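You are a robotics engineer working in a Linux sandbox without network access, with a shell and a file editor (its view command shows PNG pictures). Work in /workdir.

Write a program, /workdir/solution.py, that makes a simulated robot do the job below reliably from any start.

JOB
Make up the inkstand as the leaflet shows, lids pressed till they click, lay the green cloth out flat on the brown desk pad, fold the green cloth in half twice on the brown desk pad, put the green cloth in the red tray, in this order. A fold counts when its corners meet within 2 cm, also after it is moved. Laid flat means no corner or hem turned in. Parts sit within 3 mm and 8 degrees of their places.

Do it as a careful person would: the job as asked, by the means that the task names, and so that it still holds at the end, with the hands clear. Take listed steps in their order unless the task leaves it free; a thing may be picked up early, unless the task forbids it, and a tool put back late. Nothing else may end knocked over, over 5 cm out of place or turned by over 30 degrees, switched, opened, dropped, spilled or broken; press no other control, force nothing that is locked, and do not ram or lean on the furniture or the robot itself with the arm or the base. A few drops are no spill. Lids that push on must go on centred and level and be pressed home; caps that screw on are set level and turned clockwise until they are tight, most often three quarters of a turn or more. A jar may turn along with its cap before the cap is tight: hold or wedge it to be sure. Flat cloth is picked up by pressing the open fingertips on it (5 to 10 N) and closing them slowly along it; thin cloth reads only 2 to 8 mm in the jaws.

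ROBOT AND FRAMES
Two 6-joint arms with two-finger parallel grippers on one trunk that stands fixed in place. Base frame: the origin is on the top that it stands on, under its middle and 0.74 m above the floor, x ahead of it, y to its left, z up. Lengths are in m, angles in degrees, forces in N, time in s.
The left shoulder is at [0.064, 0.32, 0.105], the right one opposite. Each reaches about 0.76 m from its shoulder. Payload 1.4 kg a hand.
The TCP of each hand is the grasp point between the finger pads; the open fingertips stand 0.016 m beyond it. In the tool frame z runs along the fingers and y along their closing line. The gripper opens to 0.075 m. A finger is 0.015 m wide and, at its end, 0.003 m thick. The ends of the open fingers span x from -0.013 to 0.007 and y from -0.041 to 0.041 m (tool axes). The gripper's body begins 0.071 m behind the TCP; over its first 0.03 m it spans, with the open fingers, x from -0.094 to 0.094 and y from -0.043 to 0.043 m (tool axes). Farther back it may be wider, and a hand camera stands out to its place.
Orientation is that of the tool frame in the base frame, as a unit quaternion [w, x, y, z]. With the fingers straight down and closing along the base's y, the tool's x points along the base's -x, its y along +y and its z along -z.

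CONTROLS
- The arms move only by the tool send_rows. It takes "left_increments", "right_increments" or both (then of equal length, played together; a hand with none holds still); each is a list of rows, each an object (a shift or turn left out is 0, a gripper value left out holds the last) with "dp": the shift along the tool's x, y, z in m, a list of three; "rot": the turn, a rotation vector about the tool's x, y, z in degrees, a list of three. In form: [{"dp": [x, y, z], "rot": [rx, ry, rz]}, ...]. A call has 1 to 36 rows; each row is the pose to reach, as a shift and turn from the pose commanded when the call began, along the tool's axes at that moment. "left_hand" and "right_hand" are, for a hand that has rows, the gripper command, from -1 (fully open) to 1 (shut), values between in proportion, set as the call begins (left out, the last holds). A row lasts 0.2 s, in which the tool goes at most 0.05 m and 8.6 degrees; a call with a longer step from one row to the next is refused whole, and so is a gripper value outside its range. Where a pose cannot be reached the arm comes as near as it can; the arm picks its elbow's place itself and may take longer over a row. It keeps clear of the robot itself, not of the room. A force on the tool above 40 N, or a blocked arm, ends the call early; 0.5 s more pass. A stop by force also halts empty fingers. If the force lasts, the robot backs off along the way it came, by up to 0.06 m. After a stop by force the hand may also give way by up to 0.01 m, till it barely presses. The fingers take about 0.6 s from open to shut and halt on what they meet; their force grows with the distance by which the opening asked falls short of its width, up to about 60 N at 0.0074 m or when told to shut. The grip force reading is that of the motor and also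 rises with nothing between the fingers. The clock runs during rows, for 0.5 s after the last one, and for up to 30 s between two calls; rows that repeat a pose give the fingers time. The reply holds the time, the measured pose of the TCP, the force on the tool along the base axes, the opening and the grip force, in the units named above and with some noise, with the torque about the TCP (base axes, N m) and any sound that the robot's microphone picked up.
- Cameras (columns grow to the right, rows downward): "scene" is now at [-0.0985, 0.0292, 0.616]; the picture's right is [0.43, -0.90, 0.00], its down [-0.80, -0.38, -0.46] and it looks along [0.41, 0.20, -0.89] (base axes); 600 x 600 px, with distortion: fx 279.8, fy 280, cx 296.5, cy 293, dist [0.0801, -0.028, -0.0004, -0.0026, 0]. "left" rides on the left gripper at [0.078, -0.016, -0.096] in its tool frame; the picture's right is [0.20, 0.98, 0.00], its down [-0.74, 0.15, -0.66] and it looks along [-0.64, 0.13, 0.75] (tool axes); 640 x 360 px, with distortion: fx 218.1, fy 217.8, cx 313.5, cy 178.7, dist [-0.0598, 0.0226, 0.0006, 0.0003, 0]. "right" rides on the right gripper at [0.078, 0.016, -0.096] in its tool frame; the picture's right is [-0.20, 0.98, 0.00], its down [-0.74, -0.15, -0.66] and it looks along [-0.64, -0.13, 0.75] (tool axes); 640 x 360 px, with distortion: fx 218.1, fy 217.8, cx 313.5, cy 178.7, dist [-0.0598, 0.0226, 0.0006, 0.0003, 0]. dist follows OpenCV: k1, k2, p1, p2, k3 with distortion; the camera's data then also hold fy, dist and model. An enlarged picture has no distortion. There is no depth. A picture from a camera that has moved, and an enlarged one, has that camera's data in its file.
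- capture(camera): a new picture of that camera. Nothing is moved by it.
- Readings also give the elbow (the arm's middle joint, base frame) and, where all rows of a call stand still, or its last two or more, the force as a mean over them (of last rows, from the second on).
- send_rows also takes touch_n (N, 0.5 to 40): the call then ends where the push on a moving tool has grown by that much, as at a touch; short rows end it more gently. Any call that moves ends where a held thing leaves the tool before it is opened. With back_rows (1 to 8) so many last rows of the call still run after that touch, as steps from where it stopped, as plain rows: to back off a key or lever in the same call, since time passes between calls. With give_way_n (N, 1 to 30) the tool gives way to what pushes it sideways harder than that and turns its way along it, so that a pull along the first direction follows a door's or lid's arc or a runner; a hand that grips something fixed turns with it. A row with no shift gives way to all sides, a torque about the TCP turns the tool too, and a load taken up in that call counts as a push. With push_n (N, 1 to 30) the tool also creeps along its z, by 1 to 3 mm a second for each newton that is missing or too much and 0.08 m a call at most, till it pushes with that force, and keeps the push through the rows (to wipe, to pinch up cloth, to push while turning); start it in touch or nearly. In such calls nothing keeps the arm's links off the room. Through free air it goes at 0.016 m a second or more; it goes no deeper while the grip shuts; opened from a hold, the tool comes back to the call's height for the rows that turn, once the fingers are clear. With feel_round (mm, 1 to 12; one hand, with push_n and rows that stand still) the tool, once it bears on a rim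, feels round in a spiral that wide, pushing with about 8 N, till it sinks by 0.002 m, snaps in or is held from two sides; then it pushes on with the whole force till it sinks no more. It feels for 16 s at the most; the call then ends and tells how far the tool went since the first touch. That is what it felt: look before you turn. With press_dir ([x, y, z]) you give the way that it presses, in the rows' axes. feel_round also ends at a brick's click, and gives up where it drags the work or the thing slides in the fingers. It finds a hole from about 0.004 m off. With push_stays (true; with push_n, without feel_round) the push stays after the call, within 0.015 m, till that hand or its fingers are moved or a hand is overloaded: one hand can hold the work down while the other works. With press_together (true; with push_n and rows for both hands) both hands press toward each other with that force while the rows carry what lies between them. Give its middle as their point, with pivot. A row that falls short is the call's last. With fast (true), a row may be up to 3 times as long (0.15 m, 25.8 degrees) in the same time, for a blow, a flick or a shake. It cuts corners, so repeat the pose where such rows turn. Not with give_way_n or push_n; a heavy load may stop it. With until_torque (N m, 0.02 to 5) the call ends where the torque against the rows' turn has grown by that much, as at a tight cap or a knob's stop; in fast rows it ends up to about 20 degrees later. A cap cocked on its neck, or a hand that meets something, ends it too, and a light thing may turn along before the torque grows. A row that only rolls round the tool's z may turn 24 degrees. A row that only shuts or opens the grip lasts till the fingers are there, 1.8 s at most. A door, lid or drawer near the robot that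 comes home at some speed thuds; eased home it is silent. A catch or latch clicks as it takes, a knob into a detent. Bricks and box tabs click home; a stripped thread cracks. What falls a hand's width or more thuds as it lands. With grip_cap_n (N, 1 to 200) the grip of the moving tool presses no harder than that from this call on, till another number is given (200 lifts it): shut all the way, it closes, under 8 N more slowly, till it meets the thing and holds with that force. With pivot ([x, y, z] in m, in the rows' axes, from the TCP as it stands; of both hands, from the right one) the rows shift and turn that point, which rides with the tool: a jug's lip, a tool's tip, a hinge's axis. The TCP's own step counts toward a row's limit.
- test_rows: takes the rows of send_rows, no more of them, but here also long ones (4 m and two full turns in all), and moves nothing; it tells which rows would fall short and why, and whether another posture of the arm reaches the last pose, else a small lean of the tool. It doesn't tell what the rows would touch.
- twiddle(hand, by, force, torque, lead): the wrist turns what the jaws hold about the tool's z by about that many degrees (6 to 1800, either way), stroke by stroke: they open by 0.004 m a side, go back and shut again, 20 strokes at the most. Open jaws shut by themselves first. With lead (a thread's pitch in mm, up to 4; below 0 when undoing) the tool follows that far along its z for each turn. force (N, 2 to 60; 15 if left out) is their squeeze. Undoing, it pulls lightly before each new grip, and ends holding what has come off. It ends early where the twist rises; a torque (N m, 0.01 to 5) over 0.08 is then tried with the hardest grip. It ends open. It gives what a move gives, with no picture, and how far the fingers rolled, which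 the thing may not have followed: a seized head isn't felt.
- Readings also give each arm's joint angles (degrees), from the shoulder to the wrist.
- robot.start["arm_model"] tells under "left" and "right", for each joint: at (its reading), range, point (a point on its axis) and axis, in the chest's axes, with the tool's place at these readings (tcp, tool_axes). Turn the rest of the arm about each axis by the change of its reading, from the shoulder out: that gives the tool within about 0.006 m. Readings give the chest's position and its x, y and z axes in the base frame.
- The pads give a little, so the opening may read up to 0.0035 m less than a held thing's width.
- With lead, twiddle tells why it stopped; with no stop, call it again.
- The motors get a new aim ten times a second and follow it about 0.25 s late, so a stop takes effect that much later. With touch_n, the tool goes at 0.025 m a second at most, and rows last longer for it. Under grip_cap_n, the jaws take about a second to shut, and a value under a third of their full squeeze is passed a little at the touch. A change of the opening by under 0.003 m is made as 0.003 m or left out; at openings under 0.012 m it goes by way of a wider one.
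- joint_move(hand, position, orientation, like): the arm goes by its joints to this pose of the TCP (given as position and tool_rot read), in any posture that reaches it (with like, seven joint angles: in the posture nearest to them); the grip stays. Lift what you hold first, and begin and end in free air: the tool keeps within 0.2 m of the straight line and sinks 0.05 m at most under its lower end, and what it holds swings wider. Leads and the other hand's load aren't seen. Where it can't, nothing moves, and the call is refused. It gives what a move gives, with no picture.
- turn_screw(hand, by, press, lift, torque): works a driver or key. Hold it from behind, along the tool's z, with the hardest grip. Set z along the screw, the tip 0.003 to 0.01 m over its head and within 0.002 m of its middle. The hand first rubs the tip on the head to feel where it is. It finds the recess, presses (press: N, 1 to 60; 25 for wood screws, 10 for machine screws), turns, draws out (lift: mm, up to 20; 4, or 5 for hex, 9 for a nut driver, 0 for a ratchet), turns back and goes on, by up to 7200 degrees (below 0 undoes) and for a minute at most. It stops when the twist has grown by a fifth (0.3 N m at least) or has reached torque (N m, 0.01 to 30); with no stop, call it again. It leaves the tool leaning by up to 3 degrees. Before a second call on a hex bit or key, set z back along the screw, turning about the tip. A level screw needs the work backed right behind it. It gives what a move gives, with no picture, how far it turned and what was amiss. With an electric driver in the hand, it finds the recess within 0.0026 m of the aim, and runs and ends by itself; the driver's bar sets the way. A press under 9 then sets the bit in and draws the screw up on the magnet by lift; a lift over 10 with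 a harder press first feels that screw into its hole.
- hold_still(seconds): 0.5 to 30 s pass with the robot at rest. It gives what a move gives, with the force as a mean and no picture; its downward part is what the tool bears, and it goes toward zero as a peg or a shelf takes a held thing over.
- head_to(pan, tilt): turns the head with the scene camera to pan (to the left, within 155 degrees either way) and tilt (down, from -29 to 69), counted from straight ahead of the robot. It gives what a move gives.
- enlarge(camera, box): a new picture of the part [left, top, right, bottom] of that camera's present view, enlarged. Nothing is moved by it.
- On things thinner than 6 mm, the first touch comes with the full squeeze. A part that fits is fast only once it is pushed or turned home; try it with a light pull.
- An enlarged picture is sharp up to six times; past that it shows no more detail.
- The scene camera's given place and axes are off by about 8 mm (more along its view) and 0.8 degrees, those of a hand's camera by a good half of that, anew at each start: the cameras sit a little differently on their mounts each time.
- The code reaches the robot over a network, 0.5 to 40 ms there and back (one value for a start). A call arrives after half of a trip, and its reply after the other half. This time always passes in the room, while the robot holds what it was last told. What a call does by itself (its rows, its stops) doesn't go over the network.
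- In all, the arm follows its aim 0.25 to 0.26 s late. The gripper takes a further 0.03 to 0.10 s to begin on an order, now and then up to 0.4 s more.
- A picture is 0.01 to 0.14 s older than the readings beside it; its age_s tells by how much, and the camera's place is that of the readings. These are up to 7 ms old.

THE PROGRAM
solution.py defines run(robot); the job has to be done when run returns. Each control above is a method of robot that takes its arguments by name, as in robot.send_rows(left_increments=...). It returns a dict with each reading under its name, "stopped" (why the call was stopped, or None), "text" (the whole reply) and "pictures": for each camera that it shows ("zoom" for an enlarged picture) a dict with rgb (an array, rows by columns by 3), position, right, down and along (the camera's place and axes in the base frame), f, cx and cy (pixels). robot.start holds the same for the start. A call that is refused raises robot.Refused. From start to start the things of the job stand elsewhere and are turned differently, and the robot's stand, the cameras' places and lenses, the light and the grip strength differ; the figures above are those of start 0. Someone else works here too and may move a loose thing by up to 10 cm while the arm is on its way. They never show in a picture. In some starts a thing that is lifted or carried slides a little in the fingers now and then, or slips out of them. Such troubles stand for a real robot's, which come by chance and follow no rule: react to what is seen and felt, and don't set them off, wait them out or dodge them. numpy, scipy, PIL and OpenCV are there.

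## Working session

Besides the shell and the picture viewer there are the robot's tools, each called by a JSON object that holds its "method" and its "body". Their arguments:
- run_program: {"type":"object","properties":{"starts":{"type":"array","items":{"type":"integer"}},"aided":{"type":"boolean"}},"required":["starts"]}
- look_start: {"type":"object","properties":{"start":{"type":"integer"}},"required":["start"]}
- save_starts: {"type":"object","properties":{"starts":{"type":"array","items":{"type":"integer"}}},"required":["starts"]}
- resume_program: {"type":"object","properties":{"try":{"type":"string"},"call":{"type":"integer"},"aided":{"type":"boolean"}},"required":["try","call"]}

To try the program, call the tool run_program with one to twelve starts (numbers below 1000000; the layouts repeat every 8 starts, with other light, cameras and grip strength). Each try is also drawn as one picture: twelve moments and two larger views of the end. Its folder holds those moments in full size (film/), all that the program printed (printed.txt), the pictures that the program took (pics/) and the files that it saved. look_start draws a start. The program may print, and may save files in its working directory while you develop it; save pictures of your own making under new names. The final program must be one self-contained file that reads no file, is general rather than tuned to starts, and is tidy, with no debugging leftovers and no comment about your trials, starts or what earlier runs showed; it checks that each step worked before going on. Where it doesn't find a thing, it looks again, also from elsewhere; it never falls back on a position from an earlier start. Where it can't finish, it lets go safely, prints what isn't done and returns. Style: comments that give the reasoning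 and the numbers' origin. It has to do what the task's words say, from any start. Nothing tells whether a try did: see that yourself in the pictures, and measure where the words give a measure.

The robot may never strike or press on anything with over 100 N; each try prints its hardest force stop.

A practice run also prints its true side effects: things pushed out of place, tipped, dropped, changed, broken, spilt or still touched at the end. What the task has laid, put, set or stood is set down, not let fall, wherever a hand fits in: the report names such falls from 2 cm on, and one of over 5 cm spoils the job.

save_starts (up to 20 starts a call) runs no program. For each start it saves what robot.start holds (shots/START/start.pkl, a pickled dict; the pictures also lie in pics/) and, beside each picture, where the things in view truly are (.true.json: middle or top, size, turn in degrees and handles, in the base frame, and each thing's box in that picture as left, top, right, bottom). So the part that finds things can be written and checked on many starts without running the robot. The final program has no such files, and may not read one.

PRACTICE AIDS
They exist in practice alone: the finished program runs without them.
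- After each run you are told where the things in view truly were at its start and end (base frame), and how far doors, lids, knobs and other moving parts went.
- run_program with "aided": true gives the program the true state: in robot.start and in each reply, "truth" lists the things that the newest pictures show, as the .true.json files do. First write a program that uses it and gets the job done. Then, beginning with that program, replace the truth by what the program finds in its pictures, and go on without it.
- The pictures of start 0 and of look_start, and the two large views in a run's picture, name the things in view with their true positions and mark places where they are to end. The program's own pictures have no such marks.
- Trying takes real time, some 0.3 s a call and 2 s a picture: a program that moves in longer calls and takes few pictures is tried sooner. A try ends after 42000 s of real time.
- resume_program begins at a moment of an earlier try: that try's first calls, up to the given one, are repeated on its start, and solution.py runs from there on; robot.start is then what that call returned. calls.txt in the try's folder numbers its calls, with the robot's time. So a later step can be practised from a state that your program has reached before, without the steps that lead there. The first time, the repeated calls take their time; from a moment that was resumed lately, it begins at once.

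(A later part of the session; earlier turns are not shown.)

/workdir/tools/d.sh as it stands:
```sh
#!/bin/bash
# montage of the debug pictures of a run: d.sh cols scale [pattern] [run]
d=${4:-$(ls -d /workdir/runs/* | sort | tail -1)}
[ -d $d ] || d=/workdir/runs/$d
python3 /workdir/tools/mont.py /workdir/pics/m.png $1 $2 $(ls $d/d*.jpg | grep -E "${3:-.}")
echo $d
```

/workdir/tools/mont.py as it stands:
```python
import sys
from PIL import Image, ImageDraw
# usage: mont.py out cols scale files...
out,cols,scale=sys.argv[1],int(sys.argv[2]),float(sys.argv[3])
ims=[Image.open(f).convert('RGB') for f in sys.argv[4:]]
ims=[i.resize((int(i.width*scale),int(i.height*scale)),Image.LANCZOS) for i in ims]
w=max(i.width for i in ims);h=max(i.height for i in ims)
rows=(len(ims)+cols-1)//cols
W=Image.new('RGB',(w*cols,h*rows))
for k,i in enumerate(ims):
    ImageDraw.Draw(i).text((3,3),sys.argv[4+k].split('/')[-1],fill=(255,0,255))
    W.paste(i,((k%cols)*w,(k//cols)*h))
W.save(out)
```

{"method": "resume_program", "body": {"try": "013_start0", "call": 71, "aided": true}}

```text
start 0: the program ran to its end; ended at 132 s after 24 calls; force stops 0; side effects: signing cloth is still touched; picture: runs/019_start0/film.png
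truly, at the start (base frame, m): inkstand base middle [0.11, 0.538, 0.015], turned 94.0 degrees; inkwell middle [0.278, 0.631, 0.027], turned 97.0 degrees; pen socket middle [0.375, 0.525, 0.022], turned 92.0 degrees; desk pen middle [0.355, 0.474, 0.066], turned 92.0 degrees; inkwell middle [0.35, 0.634, 0.027], turned 88.0 degrees; pen socket middle [0.259, 0.522, 0.022], turned 92.0 degrees; desk pen middle [0.283, 0.471, 0.066], turned 92.0 degrees; sand shaker middle [0.317, 0.524, 0.028], turned 92.0 degrees; inkwell lid middle [0.351, 0.574, 0.015], turned 92.0 degrees; inkwell lid middle [0.279, 0.571, 0.015], turned 92.0 degrees; green cloth middle [0.185, 0.217, 0.025], its own corners [[0.276, 0.157, 0.006], [0.256, 0.236, 0.001], [0.128, 0.3, 0.001], [0.152, 0.144, 0.001]], 18% lying open; brown desk pad top [0.2, 0.215, 0.0], turned 90.0 degrees; red tray inside top [0.235, -0.137, 0.005], turned 90.0 degrees; inkstand leaflet middle [-0.139, 0.569, 0.133], turned 78.0 degrees; red tray middle [0.235, -0.137, 0.011], turned 90.0 degrees; inkstand parts tray middle [0.316, 0.558, 0.019], turned 92.0 degrees
truly, at the end (base frame, m): inkstand base middle [0.11, 0.538, 0.015], turned 94.0 degrees; inkwell middle [0.278, 0.631, 0.027], turned 97.0 degrees; pen socket middle [0.259, 0.522, 0.022], turned 92.0 degrees; desk pen middle [0.283, 0.471, 0.066], turned 92.0 degrees; inkwell lid middle [0.279, 0.571, 0.015], turned 92.0 degrees; green cloth middle [0.366, 0.044, 0.226], its own corners [[0.369, 0.022, 0.434], [0.44, 0.044, 0.158], [0.359, 0.01, 0.021], [0.321, 0.034, 0.172]], 11% lying open; brown desk pad top [0.2, 0.215, 0.0], turned 90.0 degrees; red tray inside top [0.235, -0.137, 0.005], turned 90.0 degrees; red tray middle [0.235, -0.137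, 0.011], turned 90.0 degrees; inkstand parts tray middle [0.316, 0.558, 0.019], turned 92.0 degrees
```

```bash
cd /workdir && d=$(tools/d.sh 4 0.7); cut -c1-200 $d/log.txt | head -30
```

```text
[75 111s] 48 0 23.6840455768437
[78 113s] CLOTH  [[0.342, 0.027, 0.429], [0.393, -0.013, 0.157], [0.302, 0.059, 0.024], [0.307, 0.049, 0.174]] 0.12 0.447 {}
[79 113s] MARK h48_0
[79 113s] 5 0 -9.859686708482581
[82 117s] CLOTH  [[0.33, 0.031, 0.401], [0.35, -0.034, 0.13], [0.32, 0.076, 0.001], [0.327, 0.076, 0.148]] 0.12 0.419 {}
[83 117s] MARK h5_0
[83 117s] 5 70 19.306491054277984
[86 122s] CLOTH  [[0.334, 0.056, 0.429], [0.358, -0.008, 0.144], [0.304, 0.068, 0.025], [0.307, 0.076, 0.18]] 0.1 0.434 {}
[87 122s] MARK h5_70
[87 122s] 90 0 -9.859757822926547
[90 128s] CLOTH  [[0.349, 0.014, 0.407], [0.415, 0.028, 0.135], [0.317, 0.008, 0.001], [0.306, 0.012, 0.154]] 0.12 0.426 {}
[91 128s] MARK h90_0
[91 128s] 90 -70 24.48624693092073
[94 132s] CLOTH  [[0.369, 0.022, 0.434], [0.44, 0.044, 0.158], [0.359, 0.01, 0.022], [0.321, 0.034, 0.172]] 0.11 0.438 {}
[95 132s] MARK h90_-70
```

View /workdir/pics/m.png

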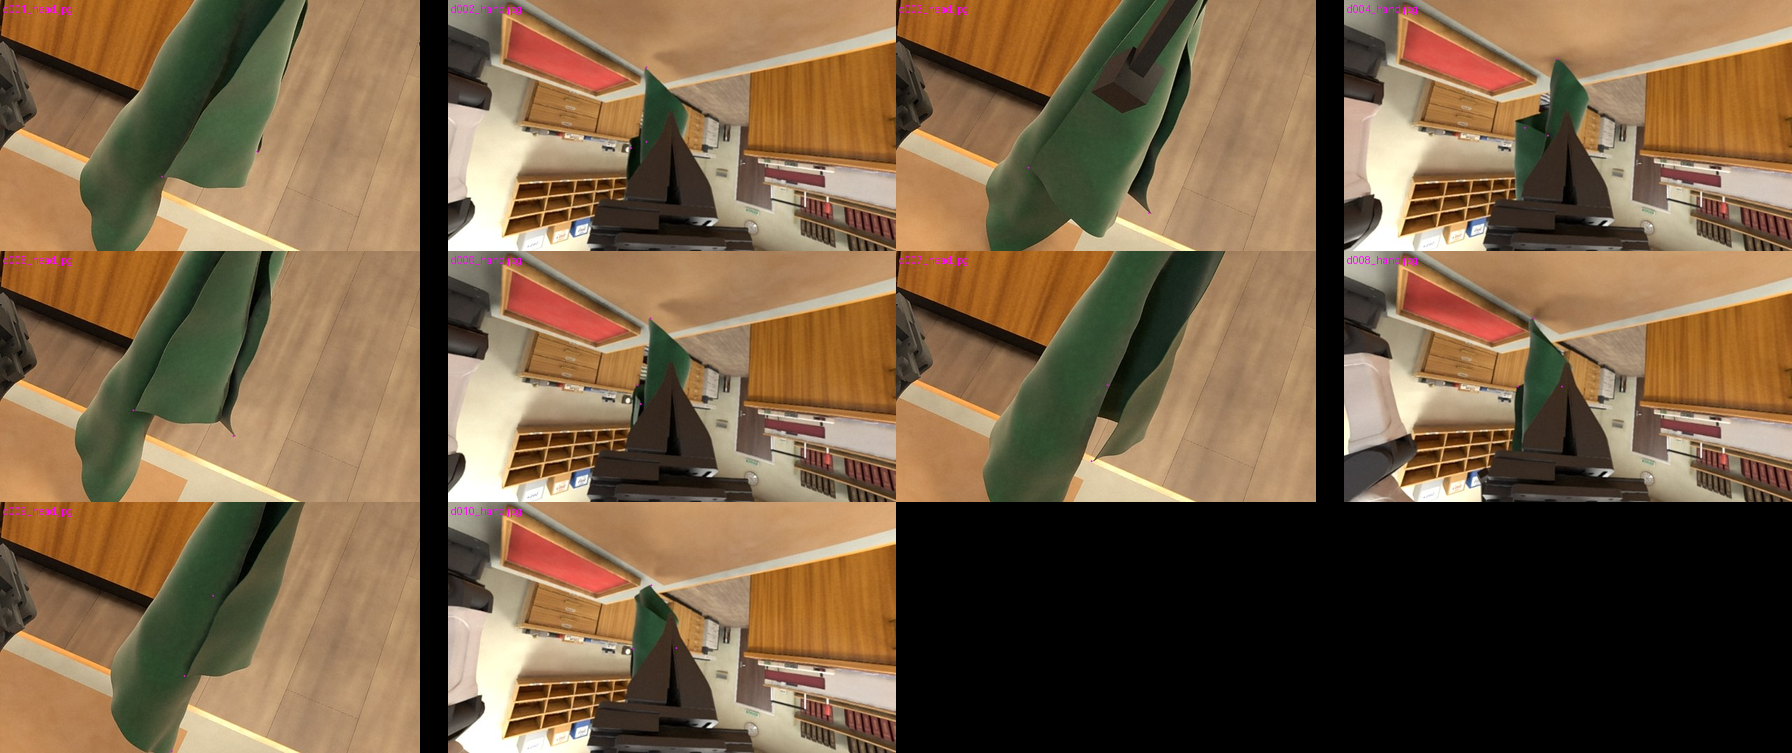

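```bash
cd /workdir && ls src tools && wc -l src/*.py && cat tools/b.sh tools/d.sh
```

```text
src:
a_geo.py
b_see.py
c_rig.py
d_cal.py
dbg.py
exp.py
exp_cal.txt
m_cloth.py
x_tmp.py

tools:
b.sh
ba.py
base_geo.py
basefits.pkl
common.py
d.sh
kin0.py
last.sh
lib.py
mont.py
t.py
tips.py
truecam.py
  203 src/a_geo.py
  227 src/b_see.py
  275 src/c_rig.py
   84 src/d_cal.py
   70 src/dbg.py
   13 src/exp.py
  216 src/m_cloth.py
   17 src/x_tmp.py
 1105 total
#!/bin/bash
cd /workdir/src; cat [a-y]_*.py dbg.py ${1:-exp.py} > ../solution.py; python3 -m py_compile ../solution.py
#!/bin/bash
# montage of the debug pictures of a run: d.sh cols scale [pattern] [run]
d=${4:-$(ls -d /workdir/runs/* | sort | tail -1)}
[ -d $d ] || d=/workdir/runs/$d
python3 /workdir/tools/mont.py /workdir/pics/m.png $1 $2 $(ls $d/d*.jpg | grep -E "${3:-.}")
echo $d
```

```bash
cd /workdir && cat src/a_geo.py src/b_see.py
```

```text
import copy

import cv2
import numpy as np
from scipy import ndimage
from scipy.spatial.distance import cdist
from scipy.spatial.transform import Rotation


class Trouble(Exception):
    """A step has failed and cannot be put right."""


# ---------------------------------------------------------------- geometry

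UP = np.array([0.0, 0.0, 1.0])


def rot(axis, degrees):
    c, s = np.cos(np.radians(degrees)), np.sin(np.radians(degrees))
    if axis == 'x':
        return np.array([[1, 0, 0], [0, c, -s], [0, s, c]])
    if axis == 'y':
        return np.array([[c, 0, s], [0, 1, 0], [-s, 0, c]])
    return np.array([[c, -s, 0], [s, c, 0], [0, 0, 1]])


def turn(vector):
    return Rotation.from_rotvec(np.array(vector, float), degrees=True).as_matrix()


def turn_of(R):
    return Rotation.from_matrix(R).as_rotvec(degrees=True)


def wrap(angle, period=360.0):
    return (angle + period / 2) % period - period / 2


def length(v):
    return np.linalg.norm(v, axis=-1)


def unit(v):
    return v / np.maximum(length(v), 1e-12)[..., None]


def heading(v):
    return float(np.degrees(np.arctan2(v[1], v[0])))


def toward(degrees):
    return np.array([np.cos(np.radians(degrees)), np.sin(np.radians(degrees))])


def at(xy, z):
    """Points of the desk's plane, raised to the height z."""
    xy = np.asarray(xy, float)[..., :2]
    return np.concatenate([xy, np.broadcast_to(z, xy.shape[:-1])[..., None]], -1)


def down(yaw, pitch=0.0, roll=0.0):
    """Fingers down, the hand's camera facing the heading yaw; pitch swings the tips that way."""
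    return rot('z', yaw) @ rot('y', -pitch) @ rot('x', roll) @ np.diag([-1.0, 1.0, -1.0])


def placed(points, where):
    """Points given in a thing's own axes, for the thing standing at (x, y, yaw)."""
    return np.asarray(points, float) @ rot('z', where[2]).T + [where[0], where[1], 0.0]


# -------------------------------------------------------------- kinematics

# Link sizes and ranges as robot.start['arm_model'] gives them; its third joint does not move.
FOOT = {'left': np.array([0.06, 0.30, 0.105]), 'right': np.array([0.06, -0.30, 0.105])}
SHOULDER_OUT, UPPER_ARM, FOREARM, WRIST = 0.02, 0.264, np.array([0.245, 0.0, 0.06]), 0.074
TCP_FROM_WRIST = np.array([0.044, 0.0, 0.1663])
RANGES = np.array([[-148, 173], [-88, 118], [2, 175], [-88, 88], [2, 178], [-118, 118]], float)
ELBOW_STRAIGHT = np.degrees(np.arctan2(FOREARM[2], FOREARM[0]))
MIRROR = {'left': -1.0, 'right': 1.0}


def forward(side, q):
    """Pose (p, R) of the TCP at the joint angles q."""
    m = MIRROR[side]
    R = rot('z', m * q[0])
    p = FOOT[side] + R[:, 0] * SHOULDER_OUT
    for angle, link in ((q[1], [0, 0, UPPER_ARM]), (q[2] - 90, FOREARM), (q[3], [WRIST, 0, 0])):
        R = R @ rot('y', angle)
        p = p + R @ link
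    R = R @ rot('z', m * (90 - q[4])) @ rot('x', m * q[5]) @ rot('y', 90)
    return p + R @ TCP_FROM_WRIST, R


def inverse(side, p, R):
    """Joint angles (elbow up) for a pose of the TCP; too far out, the arm is just stretched."""
    m = MIRROR[side]
    wrist = p - R @ TCP_FROM_WRIST - FOOT[side]
    azimuth = heading(wrist)
    R = rot('z', -azimuth) @ R
    swing = np.degrees(np.arcsin(np.clip(R[1, 2], -1, 1)))
    pitch = wrap(heading([R[0, 2], -R[2, 2]]) - 90) + 90
    out = length(wrist[:2]) - SHOULDER_OUT - WRIST * np.cos(np.radians(pitch))
    up = wrist[2] + WRIST * np.sin(np.radians(pitch))
    span, fore = np.hypot(out, up), length(FOREARM)
    bend = np.arccos(np.clip((span ** 2 - UPPER_ARM ** 2 - fore ** 2) / (2 * UPPER_ARM * fore), -1, 1))
    lift = np.arccos(np.clip((span ** 2 + UPPER_ARM ** 2 - fore ** 2) / (2 * UPPER_ARM * span), -1, 1))
    shoulder, elbow = np.degrees(np.arctan2(out, up) - lift), np.degrees(bend) + ELBOW_STRAIGHT
    roll = heading(((rot('y', pitch) @ rot('z', swing)).T @ R[:, 1])[1:])
    return np.array([m * azimuth, shoulder, elbow, pitch - shoulder - elbow + 90, 90 - m * swing, m * roll])


def margin(side, p, R):
    """Degrees left to the nearest joint limit; a nearly straight elbow counts as one."""
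    q = inverse(side, p, R)
    return min((q - RANGES[:, 0]).min(), (RANGES[:, 1] - q).min(), q[2] - ELBOW_STRAIGHT - 10)


def chain(a, b, n):
    """A row of n balls (x, y, z, radius) from the ball a to the ball b."""
    return np.linspace(np.asarray(a, float), np.asarray(b, float), n)


def gap(balls, others):
    """The least distance between two sets of balls."""
    return (cdist(balls[:, :3], others[:, :3]) - balls[:, 3:] - others[:, 3]).min() if len(others) else 1.0


def hand_balls(side, p, R, opening):
    """Balls that fill the gripper and its camera, laid over their pictures from the head."""
    camera_y, jaw = MIRROR[side] * 0.016, opening / 2
    balls = [chain([0.078, camera_y, -0.096, 0.020], [0.078, camera_y, -0.096, 0.020], 1),
             chain([0.055, camera_y, -0.108, 0.010], [0.0, 0.0, -0.135, 0.010], 4),
             chain([-0.044, 0, -0.115, 0.036], [-0.044, 0, -0.175, 0.042], 3)]
    for s in (-1, 1):
        balls += [chain([-0.005, s * 0.028, -0.086, 0.017], [-0.080, s * 0.028, -0.086, 0.017], 5),
                  chain([0.001, s * (jaw + 0.003), 0.004, 0.005], [-0.004, s * (jaw + 0.014), -0.055, 0.014], 6),
                  chain([-0.012, s * (jaw + 0.003), -0.016, 0.004], [-0.045, s * (jaw + 0.008), -0.062, 0.010], 4)]
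    balls = np.concatenate(balls)
    return np.c_[balls[:, :3] @ R.T + p, balls[:, 3]]


def link_balls(side, p, R):
    """Balls that fill an arm: first its foot and upper arm, then its forearm."""
    q = inverse(side, p, R)
    plane = rot('z', MIRROR[side] * q[0])
    shoulder = FOOT[side] + plane[:, 0] * SHOULDER_OUT
    elbow = shoulder + plane @ rot('y', q[1]) @ [0, 0, UPPER_ARM]
    wrist = elbow + plane @ rot('y', q[1] + q[2] - 90) @ FOREARM
    return (np.r_[chain([*FOOT[side][:2], 0.02, 0.046], [*FOOT[side][:2], 0.08, 0.052], 3),
                  chain([*shoulder, 0.040], [*elbow, 0.040], 9)], chain([*elbow, 0.045], [*wrist, 0.040], 8))


# ----------------------------------------------------------- least squares

def jacobian(function, x, steps):
    base = function(x)
    return base, np.stack([(function(x + step) - base) / step.sum() for step in np.diag(steps)], -1)


class Estimate:
    """Named groups of unknowns with priors, fitted to all observations by robust Gauss-Newton."""

    def __init__(self):
        self.slots, self.terms = {}, []
        self.x, self.prior, self.sd, self.cov = np.zeros(0), np.zeros(0), np.zeros(0), np.zeros((0, 0))

    def add(self, name, value, sd):
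        old, sd = len(self.x), np.asarray(sd, float)
        value = np.broadcast_to(value, sd.shape)
        self.slots[name] = np.arange(old, old + len(sd))
        self.x, self.prior, self.sd = np.r_[self.x, value], np.r_[self.prior, value], np.r_[self.sd, sd]
        cov = np.diag(self.sd ** 2)
        cov[:old, :old] = self.cov
        self.cov = cov

    def __getitem__(self, name):
        return self.x[self.slots[name]]

    def index(self, names):
        return np.concatenate([self.slots[name] for name in names])

    def belief(self, names):
        i = self.index(names)
        return self.x[i], self.cov[np.ix_(i, i)]

    def observe(self, names, residual):
        """Take in one more observation; residual gives its misfit in standard deviations."""
        self.terms.append((self.index(names), residual))
        for _ in range(12):
            H, g = np.diag(self.sd ** -2), (self.x - self.prior) * self.sd ** -2
            for i, term in self.terms:
                r, J = jacobian(term, self.x[i], self.sd[i] * 1e-3)
                weight = 1 / (1 + (r / max(1.5, 2 * np.median(np.abs(r)))) ** 2)
                H[np.ix_(i, i)] += J.T @ (J * weight[:, None])
                g[i] += J.T @ (r * weight)
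            self.cov = np.linalg.inv(H)
            step = self.cov @ g
            self.x = self.x - step
            if np.abs(step / self.sd).max() < 0.01:
                break


# ---------------------------------------------------------------- pictures

class View:
    """A picture with its camera; the columns of R are the picture's right, down and along."""

    def __init__(self, picture):
        self.rgb = np.asarray(picture['rgb'], np.float32)
        self.size = np.array(self.rgb.shape[1::-1])
        u, _, v = np.linalg.svd(np.array([picture['right'], picture['down'], picture['along']], float).T)
        self.p, self.R = np.array(picture['position'], float), u @ v
        self.f = np.array([picture['f'], picture.get('fy', picture['f'])], float)
        self.c = np.array([picture['cx'], picture['cy']], float) - 0.5  # count from pixel centres
        self.dist = np.array(picture.get('dist', np.zeros(5)), float)
        self.lens = np.zeros(3)  # errors of the given lens data: scale, and centre in radians

    def moved(self, p, R, lens=None):
        view = copy.copy(self)
        view.p, view.R, view.lens = p, R, self.lens if lens is None else lens
        return view

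    def pixels(self, D):
        """Pixels of points that are given in the camera's own axes."""
        xy = D[..., :2] / np.maximum(D[..., 2:], 0.005) * (1 + self.lens[0]) + self.lens[1:]
        if self.dist.any():
            k1, k2, p1, p2, _ = self.dist
            x, y = xy[..., 0], xy[..., 1]
            r2 = np.minimum(x * x + y * y, 3.5)  # the polynomial holds only within the picture
            s = 1 + k1 * r2 + k2 * r2 * r2
            xy = np.stack([x * s + 2 * p1 * x * y + p2 * (r2 + 2 * x * x),
                           y * s + p1 * (r2 + 2 * y * y) + 2 * p2 * x * y], -1)
        return xy * self.f + self.c

    def project(self, points):
        return self.pixels((np.asarray(points, float) - self.p) @ self.R)

    def rays(self, uv):
        uv = np.asarray(uv, float)
        D = at((uv - self.c) / self.f, 1.0)
        for _ in range(8 if self.dist.any() else 2):
            D[..., :2] += (uv - self.pixels(D)) / self.f
        return unit(D) @ self.R.T

    def on_level(self, uv, z):
        """Where the rays through these pixels come down to the height z."""
        d = self.rays(uv)
        return self.p + d * ((z - self.p[2]) / np.minimum(d[..., 2], -1e-3))[..., None]

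    def inside(self, uv, border=3):
        return ((uv > border) & (uv < self.size - 1 - border)).all(-1)


def sample(image, uv):
    """Bilinear lookup of an image at an array of pixels."""
    flat = np.clip(np.asarray(uv, np.float32).reshape(-1, 2), -1e4, 1e4)
    table = np.pad(flat, ((0, -len(flat) % 1024), (0, 0))).reshape(-1, 1024, 2)
    out = cv2.remap(image, table, None, cv2.INTER_LINEAR, borderMode=cv2.BORDER_REPLICATE)
    return out.reshape((-1,) + image.shape[2:])[:len(flat)].reshape(np.shape(uv)[:-1] + image.shape[2:])


def blur(image, sigma):
    return cv2.GaussianBlur(np.asarray(image, np.float32), (0, 0), sigma)


class Plan:
    """A grid over the desk; the first index runs along x, the second along y."""

    def __init__(self, low, high, cell):
        self.low, self.cell = np.array(low, float), cell
        self.xy = np.stack(np.meshgrid(*(np.arange(a, b, cell) for a, b in zip(low, high)), indexing='ij'), -1)

    def picture(self, view, z):
        """The level z as the view shows it, seen from straight above, and which cells are in view."""
        uv = view.project(at(self.xy, z))
        return sample(view.rgb, uv), view.inside(uv)

    def pixel(self, xy):
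        return ((np.asarray(xy)[..., :2] - self.low) / self.cell)[..., ::-1]

    def place(self, pixel):
        return np.asarray(pixel, float)[..., ::-1] * self.cell + self.low


# An outline is an array (n, 2, 3) of edge elements: a point and one a hair further along the edge.
# Seen from above, the surface that the outline belongs to lies on its left.

def segment(a, b, n):
    a, b = np.asarray(a, float), np.asarray(b, float)
    points = a + (b - a) * ((np.arange(n) + 1) / (n + 1))[:, None]
    return np.stack([points, points + unit(b - a) * 1e-4], 1)


def polygon(corners, n):
    return np.concatenate([segment(a, b, n) for a, b in zip(corners, np.roll(corners, -1, 0))])


def rectangle(x, y, z, size_x, size_y):
    return at(np.array([[-1, -1], [1, -1], [1, 1], [-1, 1]]) * [size_x / 2, size_y / 2] + [x, y], z)


def arc(x, y, z, radius, n, start=0.0, sweep=360.0):
    a = np.radians(start + sweep * (np.arange(n) + 0.5) / n)[:, None] + np.sign(sweep) * np.array([0, 1e-3])
    return at(np.stack([x + radius * np.cos(a), y + radius * np.sin(a)], -1), z)


def normals(elements):
    """Unit vectors toward the left of edge elements in a picture."""
    t = unit(elements[..., 1, :] - elements[..., 0, :])
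    return np.stack([t[..., 1], -t[..., 0]], -1)


def contrast(change, tint):
    """A change of colour as one number: along the tint, or its size where no tint is expected."""
    return length(change) if tint is None else (change * tint).sum(-1)


def find_edges(view, elements, tint, reach, least):
    """Search across each element for its edge: the points, their normals and which were found."""
    n = normals(elements)
    s = np.arange(-reach - 1.5, reach + 1.51, 0.5)
    lines = elements[:, 0, None] + n[:, None] * s[:, None]
    along = n[:, None, ::-1] * [1, -1]
    # Lens blur mixes light, not grey values, so edges are located in squared values; the
    # logarithm then makes their strength independent of shadow and exposure.
    light = np.mean([sample(view.rgb, lines + k * along) for k in (-2, -1, 0, 1, 2)], 0) ** 2 + 100
    light = ndimage.gaussian_filter1d(light, 1.5, axis=1, mode='nearest')
    level = ndimage.uniform_filter1d(light, 41, axis=1, mode='nearest')
    rise = contrast((light[:, 2:] - light[:, :-2]) / (2 * level[:, 1:-1]), None if tint is None else tint[..., None, :])
    s = s[1:-1]
    peak = np.zeros_like(rise)
    peak[:, 1:-1] = np.where((rise[:, 1:-1] >= rise[:, 2:]) & (rise[:, 1:-1] >= rise[:, :-2]), rise[:, 1:-1], 0)
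    k = np.clip(np.argmax(peak * np.exp(-(s / reach) ** 2), 1), 1, len(s) - 2)
    i = np.arange(len(k))
    a, b, c = rise[i, k - 1], rise[i, k], rise[i, k + 1]
    offset = s[k] + 0.5 * np.clip(0.5 * (a - c) / np.minimum(a - 2 * b + c, -1e-9), -1, 1)
    points = elements[:, 0] + n * offset[:, None]
    return points, n, (peak[i, k] > least) & view.inside(points)


class EdgeFit:
    """Lays an outline that depends on some unknowns onto the edges of a picture.

    outline(x) gives the edge elements in pixels; x0 and cov say what is known of x beforehand.
    hidden is an image that is 1 where something else is known to be in front.
    """

    def __init__(self, view, outline, x0, cov, tint=None, hidden=None, strong=0.15):
        self.view, self.outline, self.tint, self.strong = view, outline, tint, strong
        self.hidden = np.zeros(view.rgb.shape[:2], np.float32) if hidden is None else hidden
        values, vectors = np.linalg.eigh(cov)
        self.x0, self.root = np.array(x0, float), vectors * np.sqrt(np.maximum(values, 1e-18))
        z = self.search()
        for reach in (6.0, 3.5, 2.5, 2.5):
            z = self.refine(z, reach)
        self.x, self.surprise = self.x0 + self.root @ z, float(length(z))
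        self.found &= np.abs(self.misfit(self.x, True)) < 1.0
        self.count = int(self.found.sum())
        self.share = self.count / max(self.visible(outline(self.x)[:, 0]).sum(), 1)

    def visible(self, uv):
        return self.view.inside(uv) & (sample(self.hidden, uv) < 0.5)

    def search(self):
        """Random search from coarse to fine, in units of the prior's standard deviations."""
        rng = np.random.default_rng(0)
        z, scale = np.zeros(len(self.x0)), 1.3
        while True:
            elements, J = jacobian(lambda w: self.outline(self.x0 + self.root @ w), z, np.full(len(z), 0.01))
            near = np.flatnonzero(self.view.inside(elements[:, 0], -40))
            if len(near) < 8:
                return z
            near = near[::1 + len(near) // 160]
            elements, J = elements[near], J[near, 0]
            spread = scale * np.median(np.sqrt((J ** 2).sum((1, 2))))
            if spread < 2.5:
                return z
            soft = min(max(spread / 7, 1.0), 8.0)
            image, across = np.log(blur(self.view.rgb, soft) + 10), normals(elements) * 1.5 * soft
            tries = z + scale * rng.normal(size=(2500, len(z))) * (np.arange(2500) > 0)[:, None]
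            uv = elements[:, 0] + ((tries - z) @ J.reshape(-1, len(z)).T).reshape(len(tries), -1, 2)
            tint = self.tint if self.tint is None or self.tint.ndim == 1 else self.tint[near]
            rise = np.tanh(contrast(sample(image, uv + across) - sample(image, uv - across), tint) / self.strong)
            seen = self.visible(uv)
            score = (rise * seen).sum(1) / np.maximum(seen.sum(1), 0.8 * np.median(seen.sum(1)) + 1)
            # Keep only the part of the step that shows in the picture.
            flat, best = J.reshape(-1, len(z)), tries[score.argmax()]
            z = np.linalg.solve(flat.T @ flat + np.eye(len(z)) * len(flat) * (soft / 8) ** 2, flat.T @ (flat @ best))
            scale *= 0.45

    def refine(self, z, reach):
        elements = self.outline(self.x0 + self.root @ z)
        self.points, self.across, self.found = find_edges(self.view, elements, self.tint, reach, self.strong / 10)
        self.found &= self.visible(self.points)
        for _ in range(3):
            r, J = jacobian(lambda w: self.misfit(self.x0 + self.root @ w), z, np.full(len(z), 0.001))
            weight = 1 / (1 + (r / (reach / 5)) ** 2) / 0.5 ** 2  # an edge is good to half a pixel
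            self.information = J.T @ (J * weight[:, None]) + np.eye(len(z))
            z = z - np.linalg.solve(self.information, J.T @ (r * weight) + z)
        return z

    def misfit(self, x, everywhere=False):
        """Pixels between the outline and the edges found."""
        r = ((self.outline(x)[:, 0] - self.points) * self.across).sum(1)
        return r if everywhere else r[self.found]


def locate(view, outline, z, tint, strong, plan, yaws):
    """Search a plan for a level outline at the height z: its (x, y, yaw) and a score up to 1."""
    image, seen = plan.picture(view, z)
    image = contrast(np.log(blur(image, 1.0) + 10), tint).astype(np.float32)
    slope = np.dstack(np.gradient(image)) * 3 / strong
    size = np.maximum(length(slope), 1e-6)
    slope = (slope * (np.tanh(size) / size * seen)[..., None]).astype(np.float32)
    half = int(length(outline[:, 0, :2]).max() / plan.cell) + 2
    slope = np.pad(slope, ((half, half), (half, half), (0, 0)))
    best = (-1.0, None)
    for yaw in yaws:
        turned = placed(outline, (0, 0, yaw))[..., :2]
        cells = np.round(turned[:, 0] / plan.cell).astype(int) + half
        kernel = np.zeros((2 * half + 1, 2 * half + 1, 2), np.float32)
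        np.add.at(kernel, (cells[:, 0], cells[:, 1]), -normals(turned) / len(cells))
        score = cv2.matchTemplate(slope, kernel, cv2.TM_CCORR)
        cell = np.unravel_index(score.argmax(), score.shape)
        if score[cell] > best[0]:
            best = (float(score[cell]), np.r_[plan.xy[cell], yaw])
    return best[1], best[0]
```

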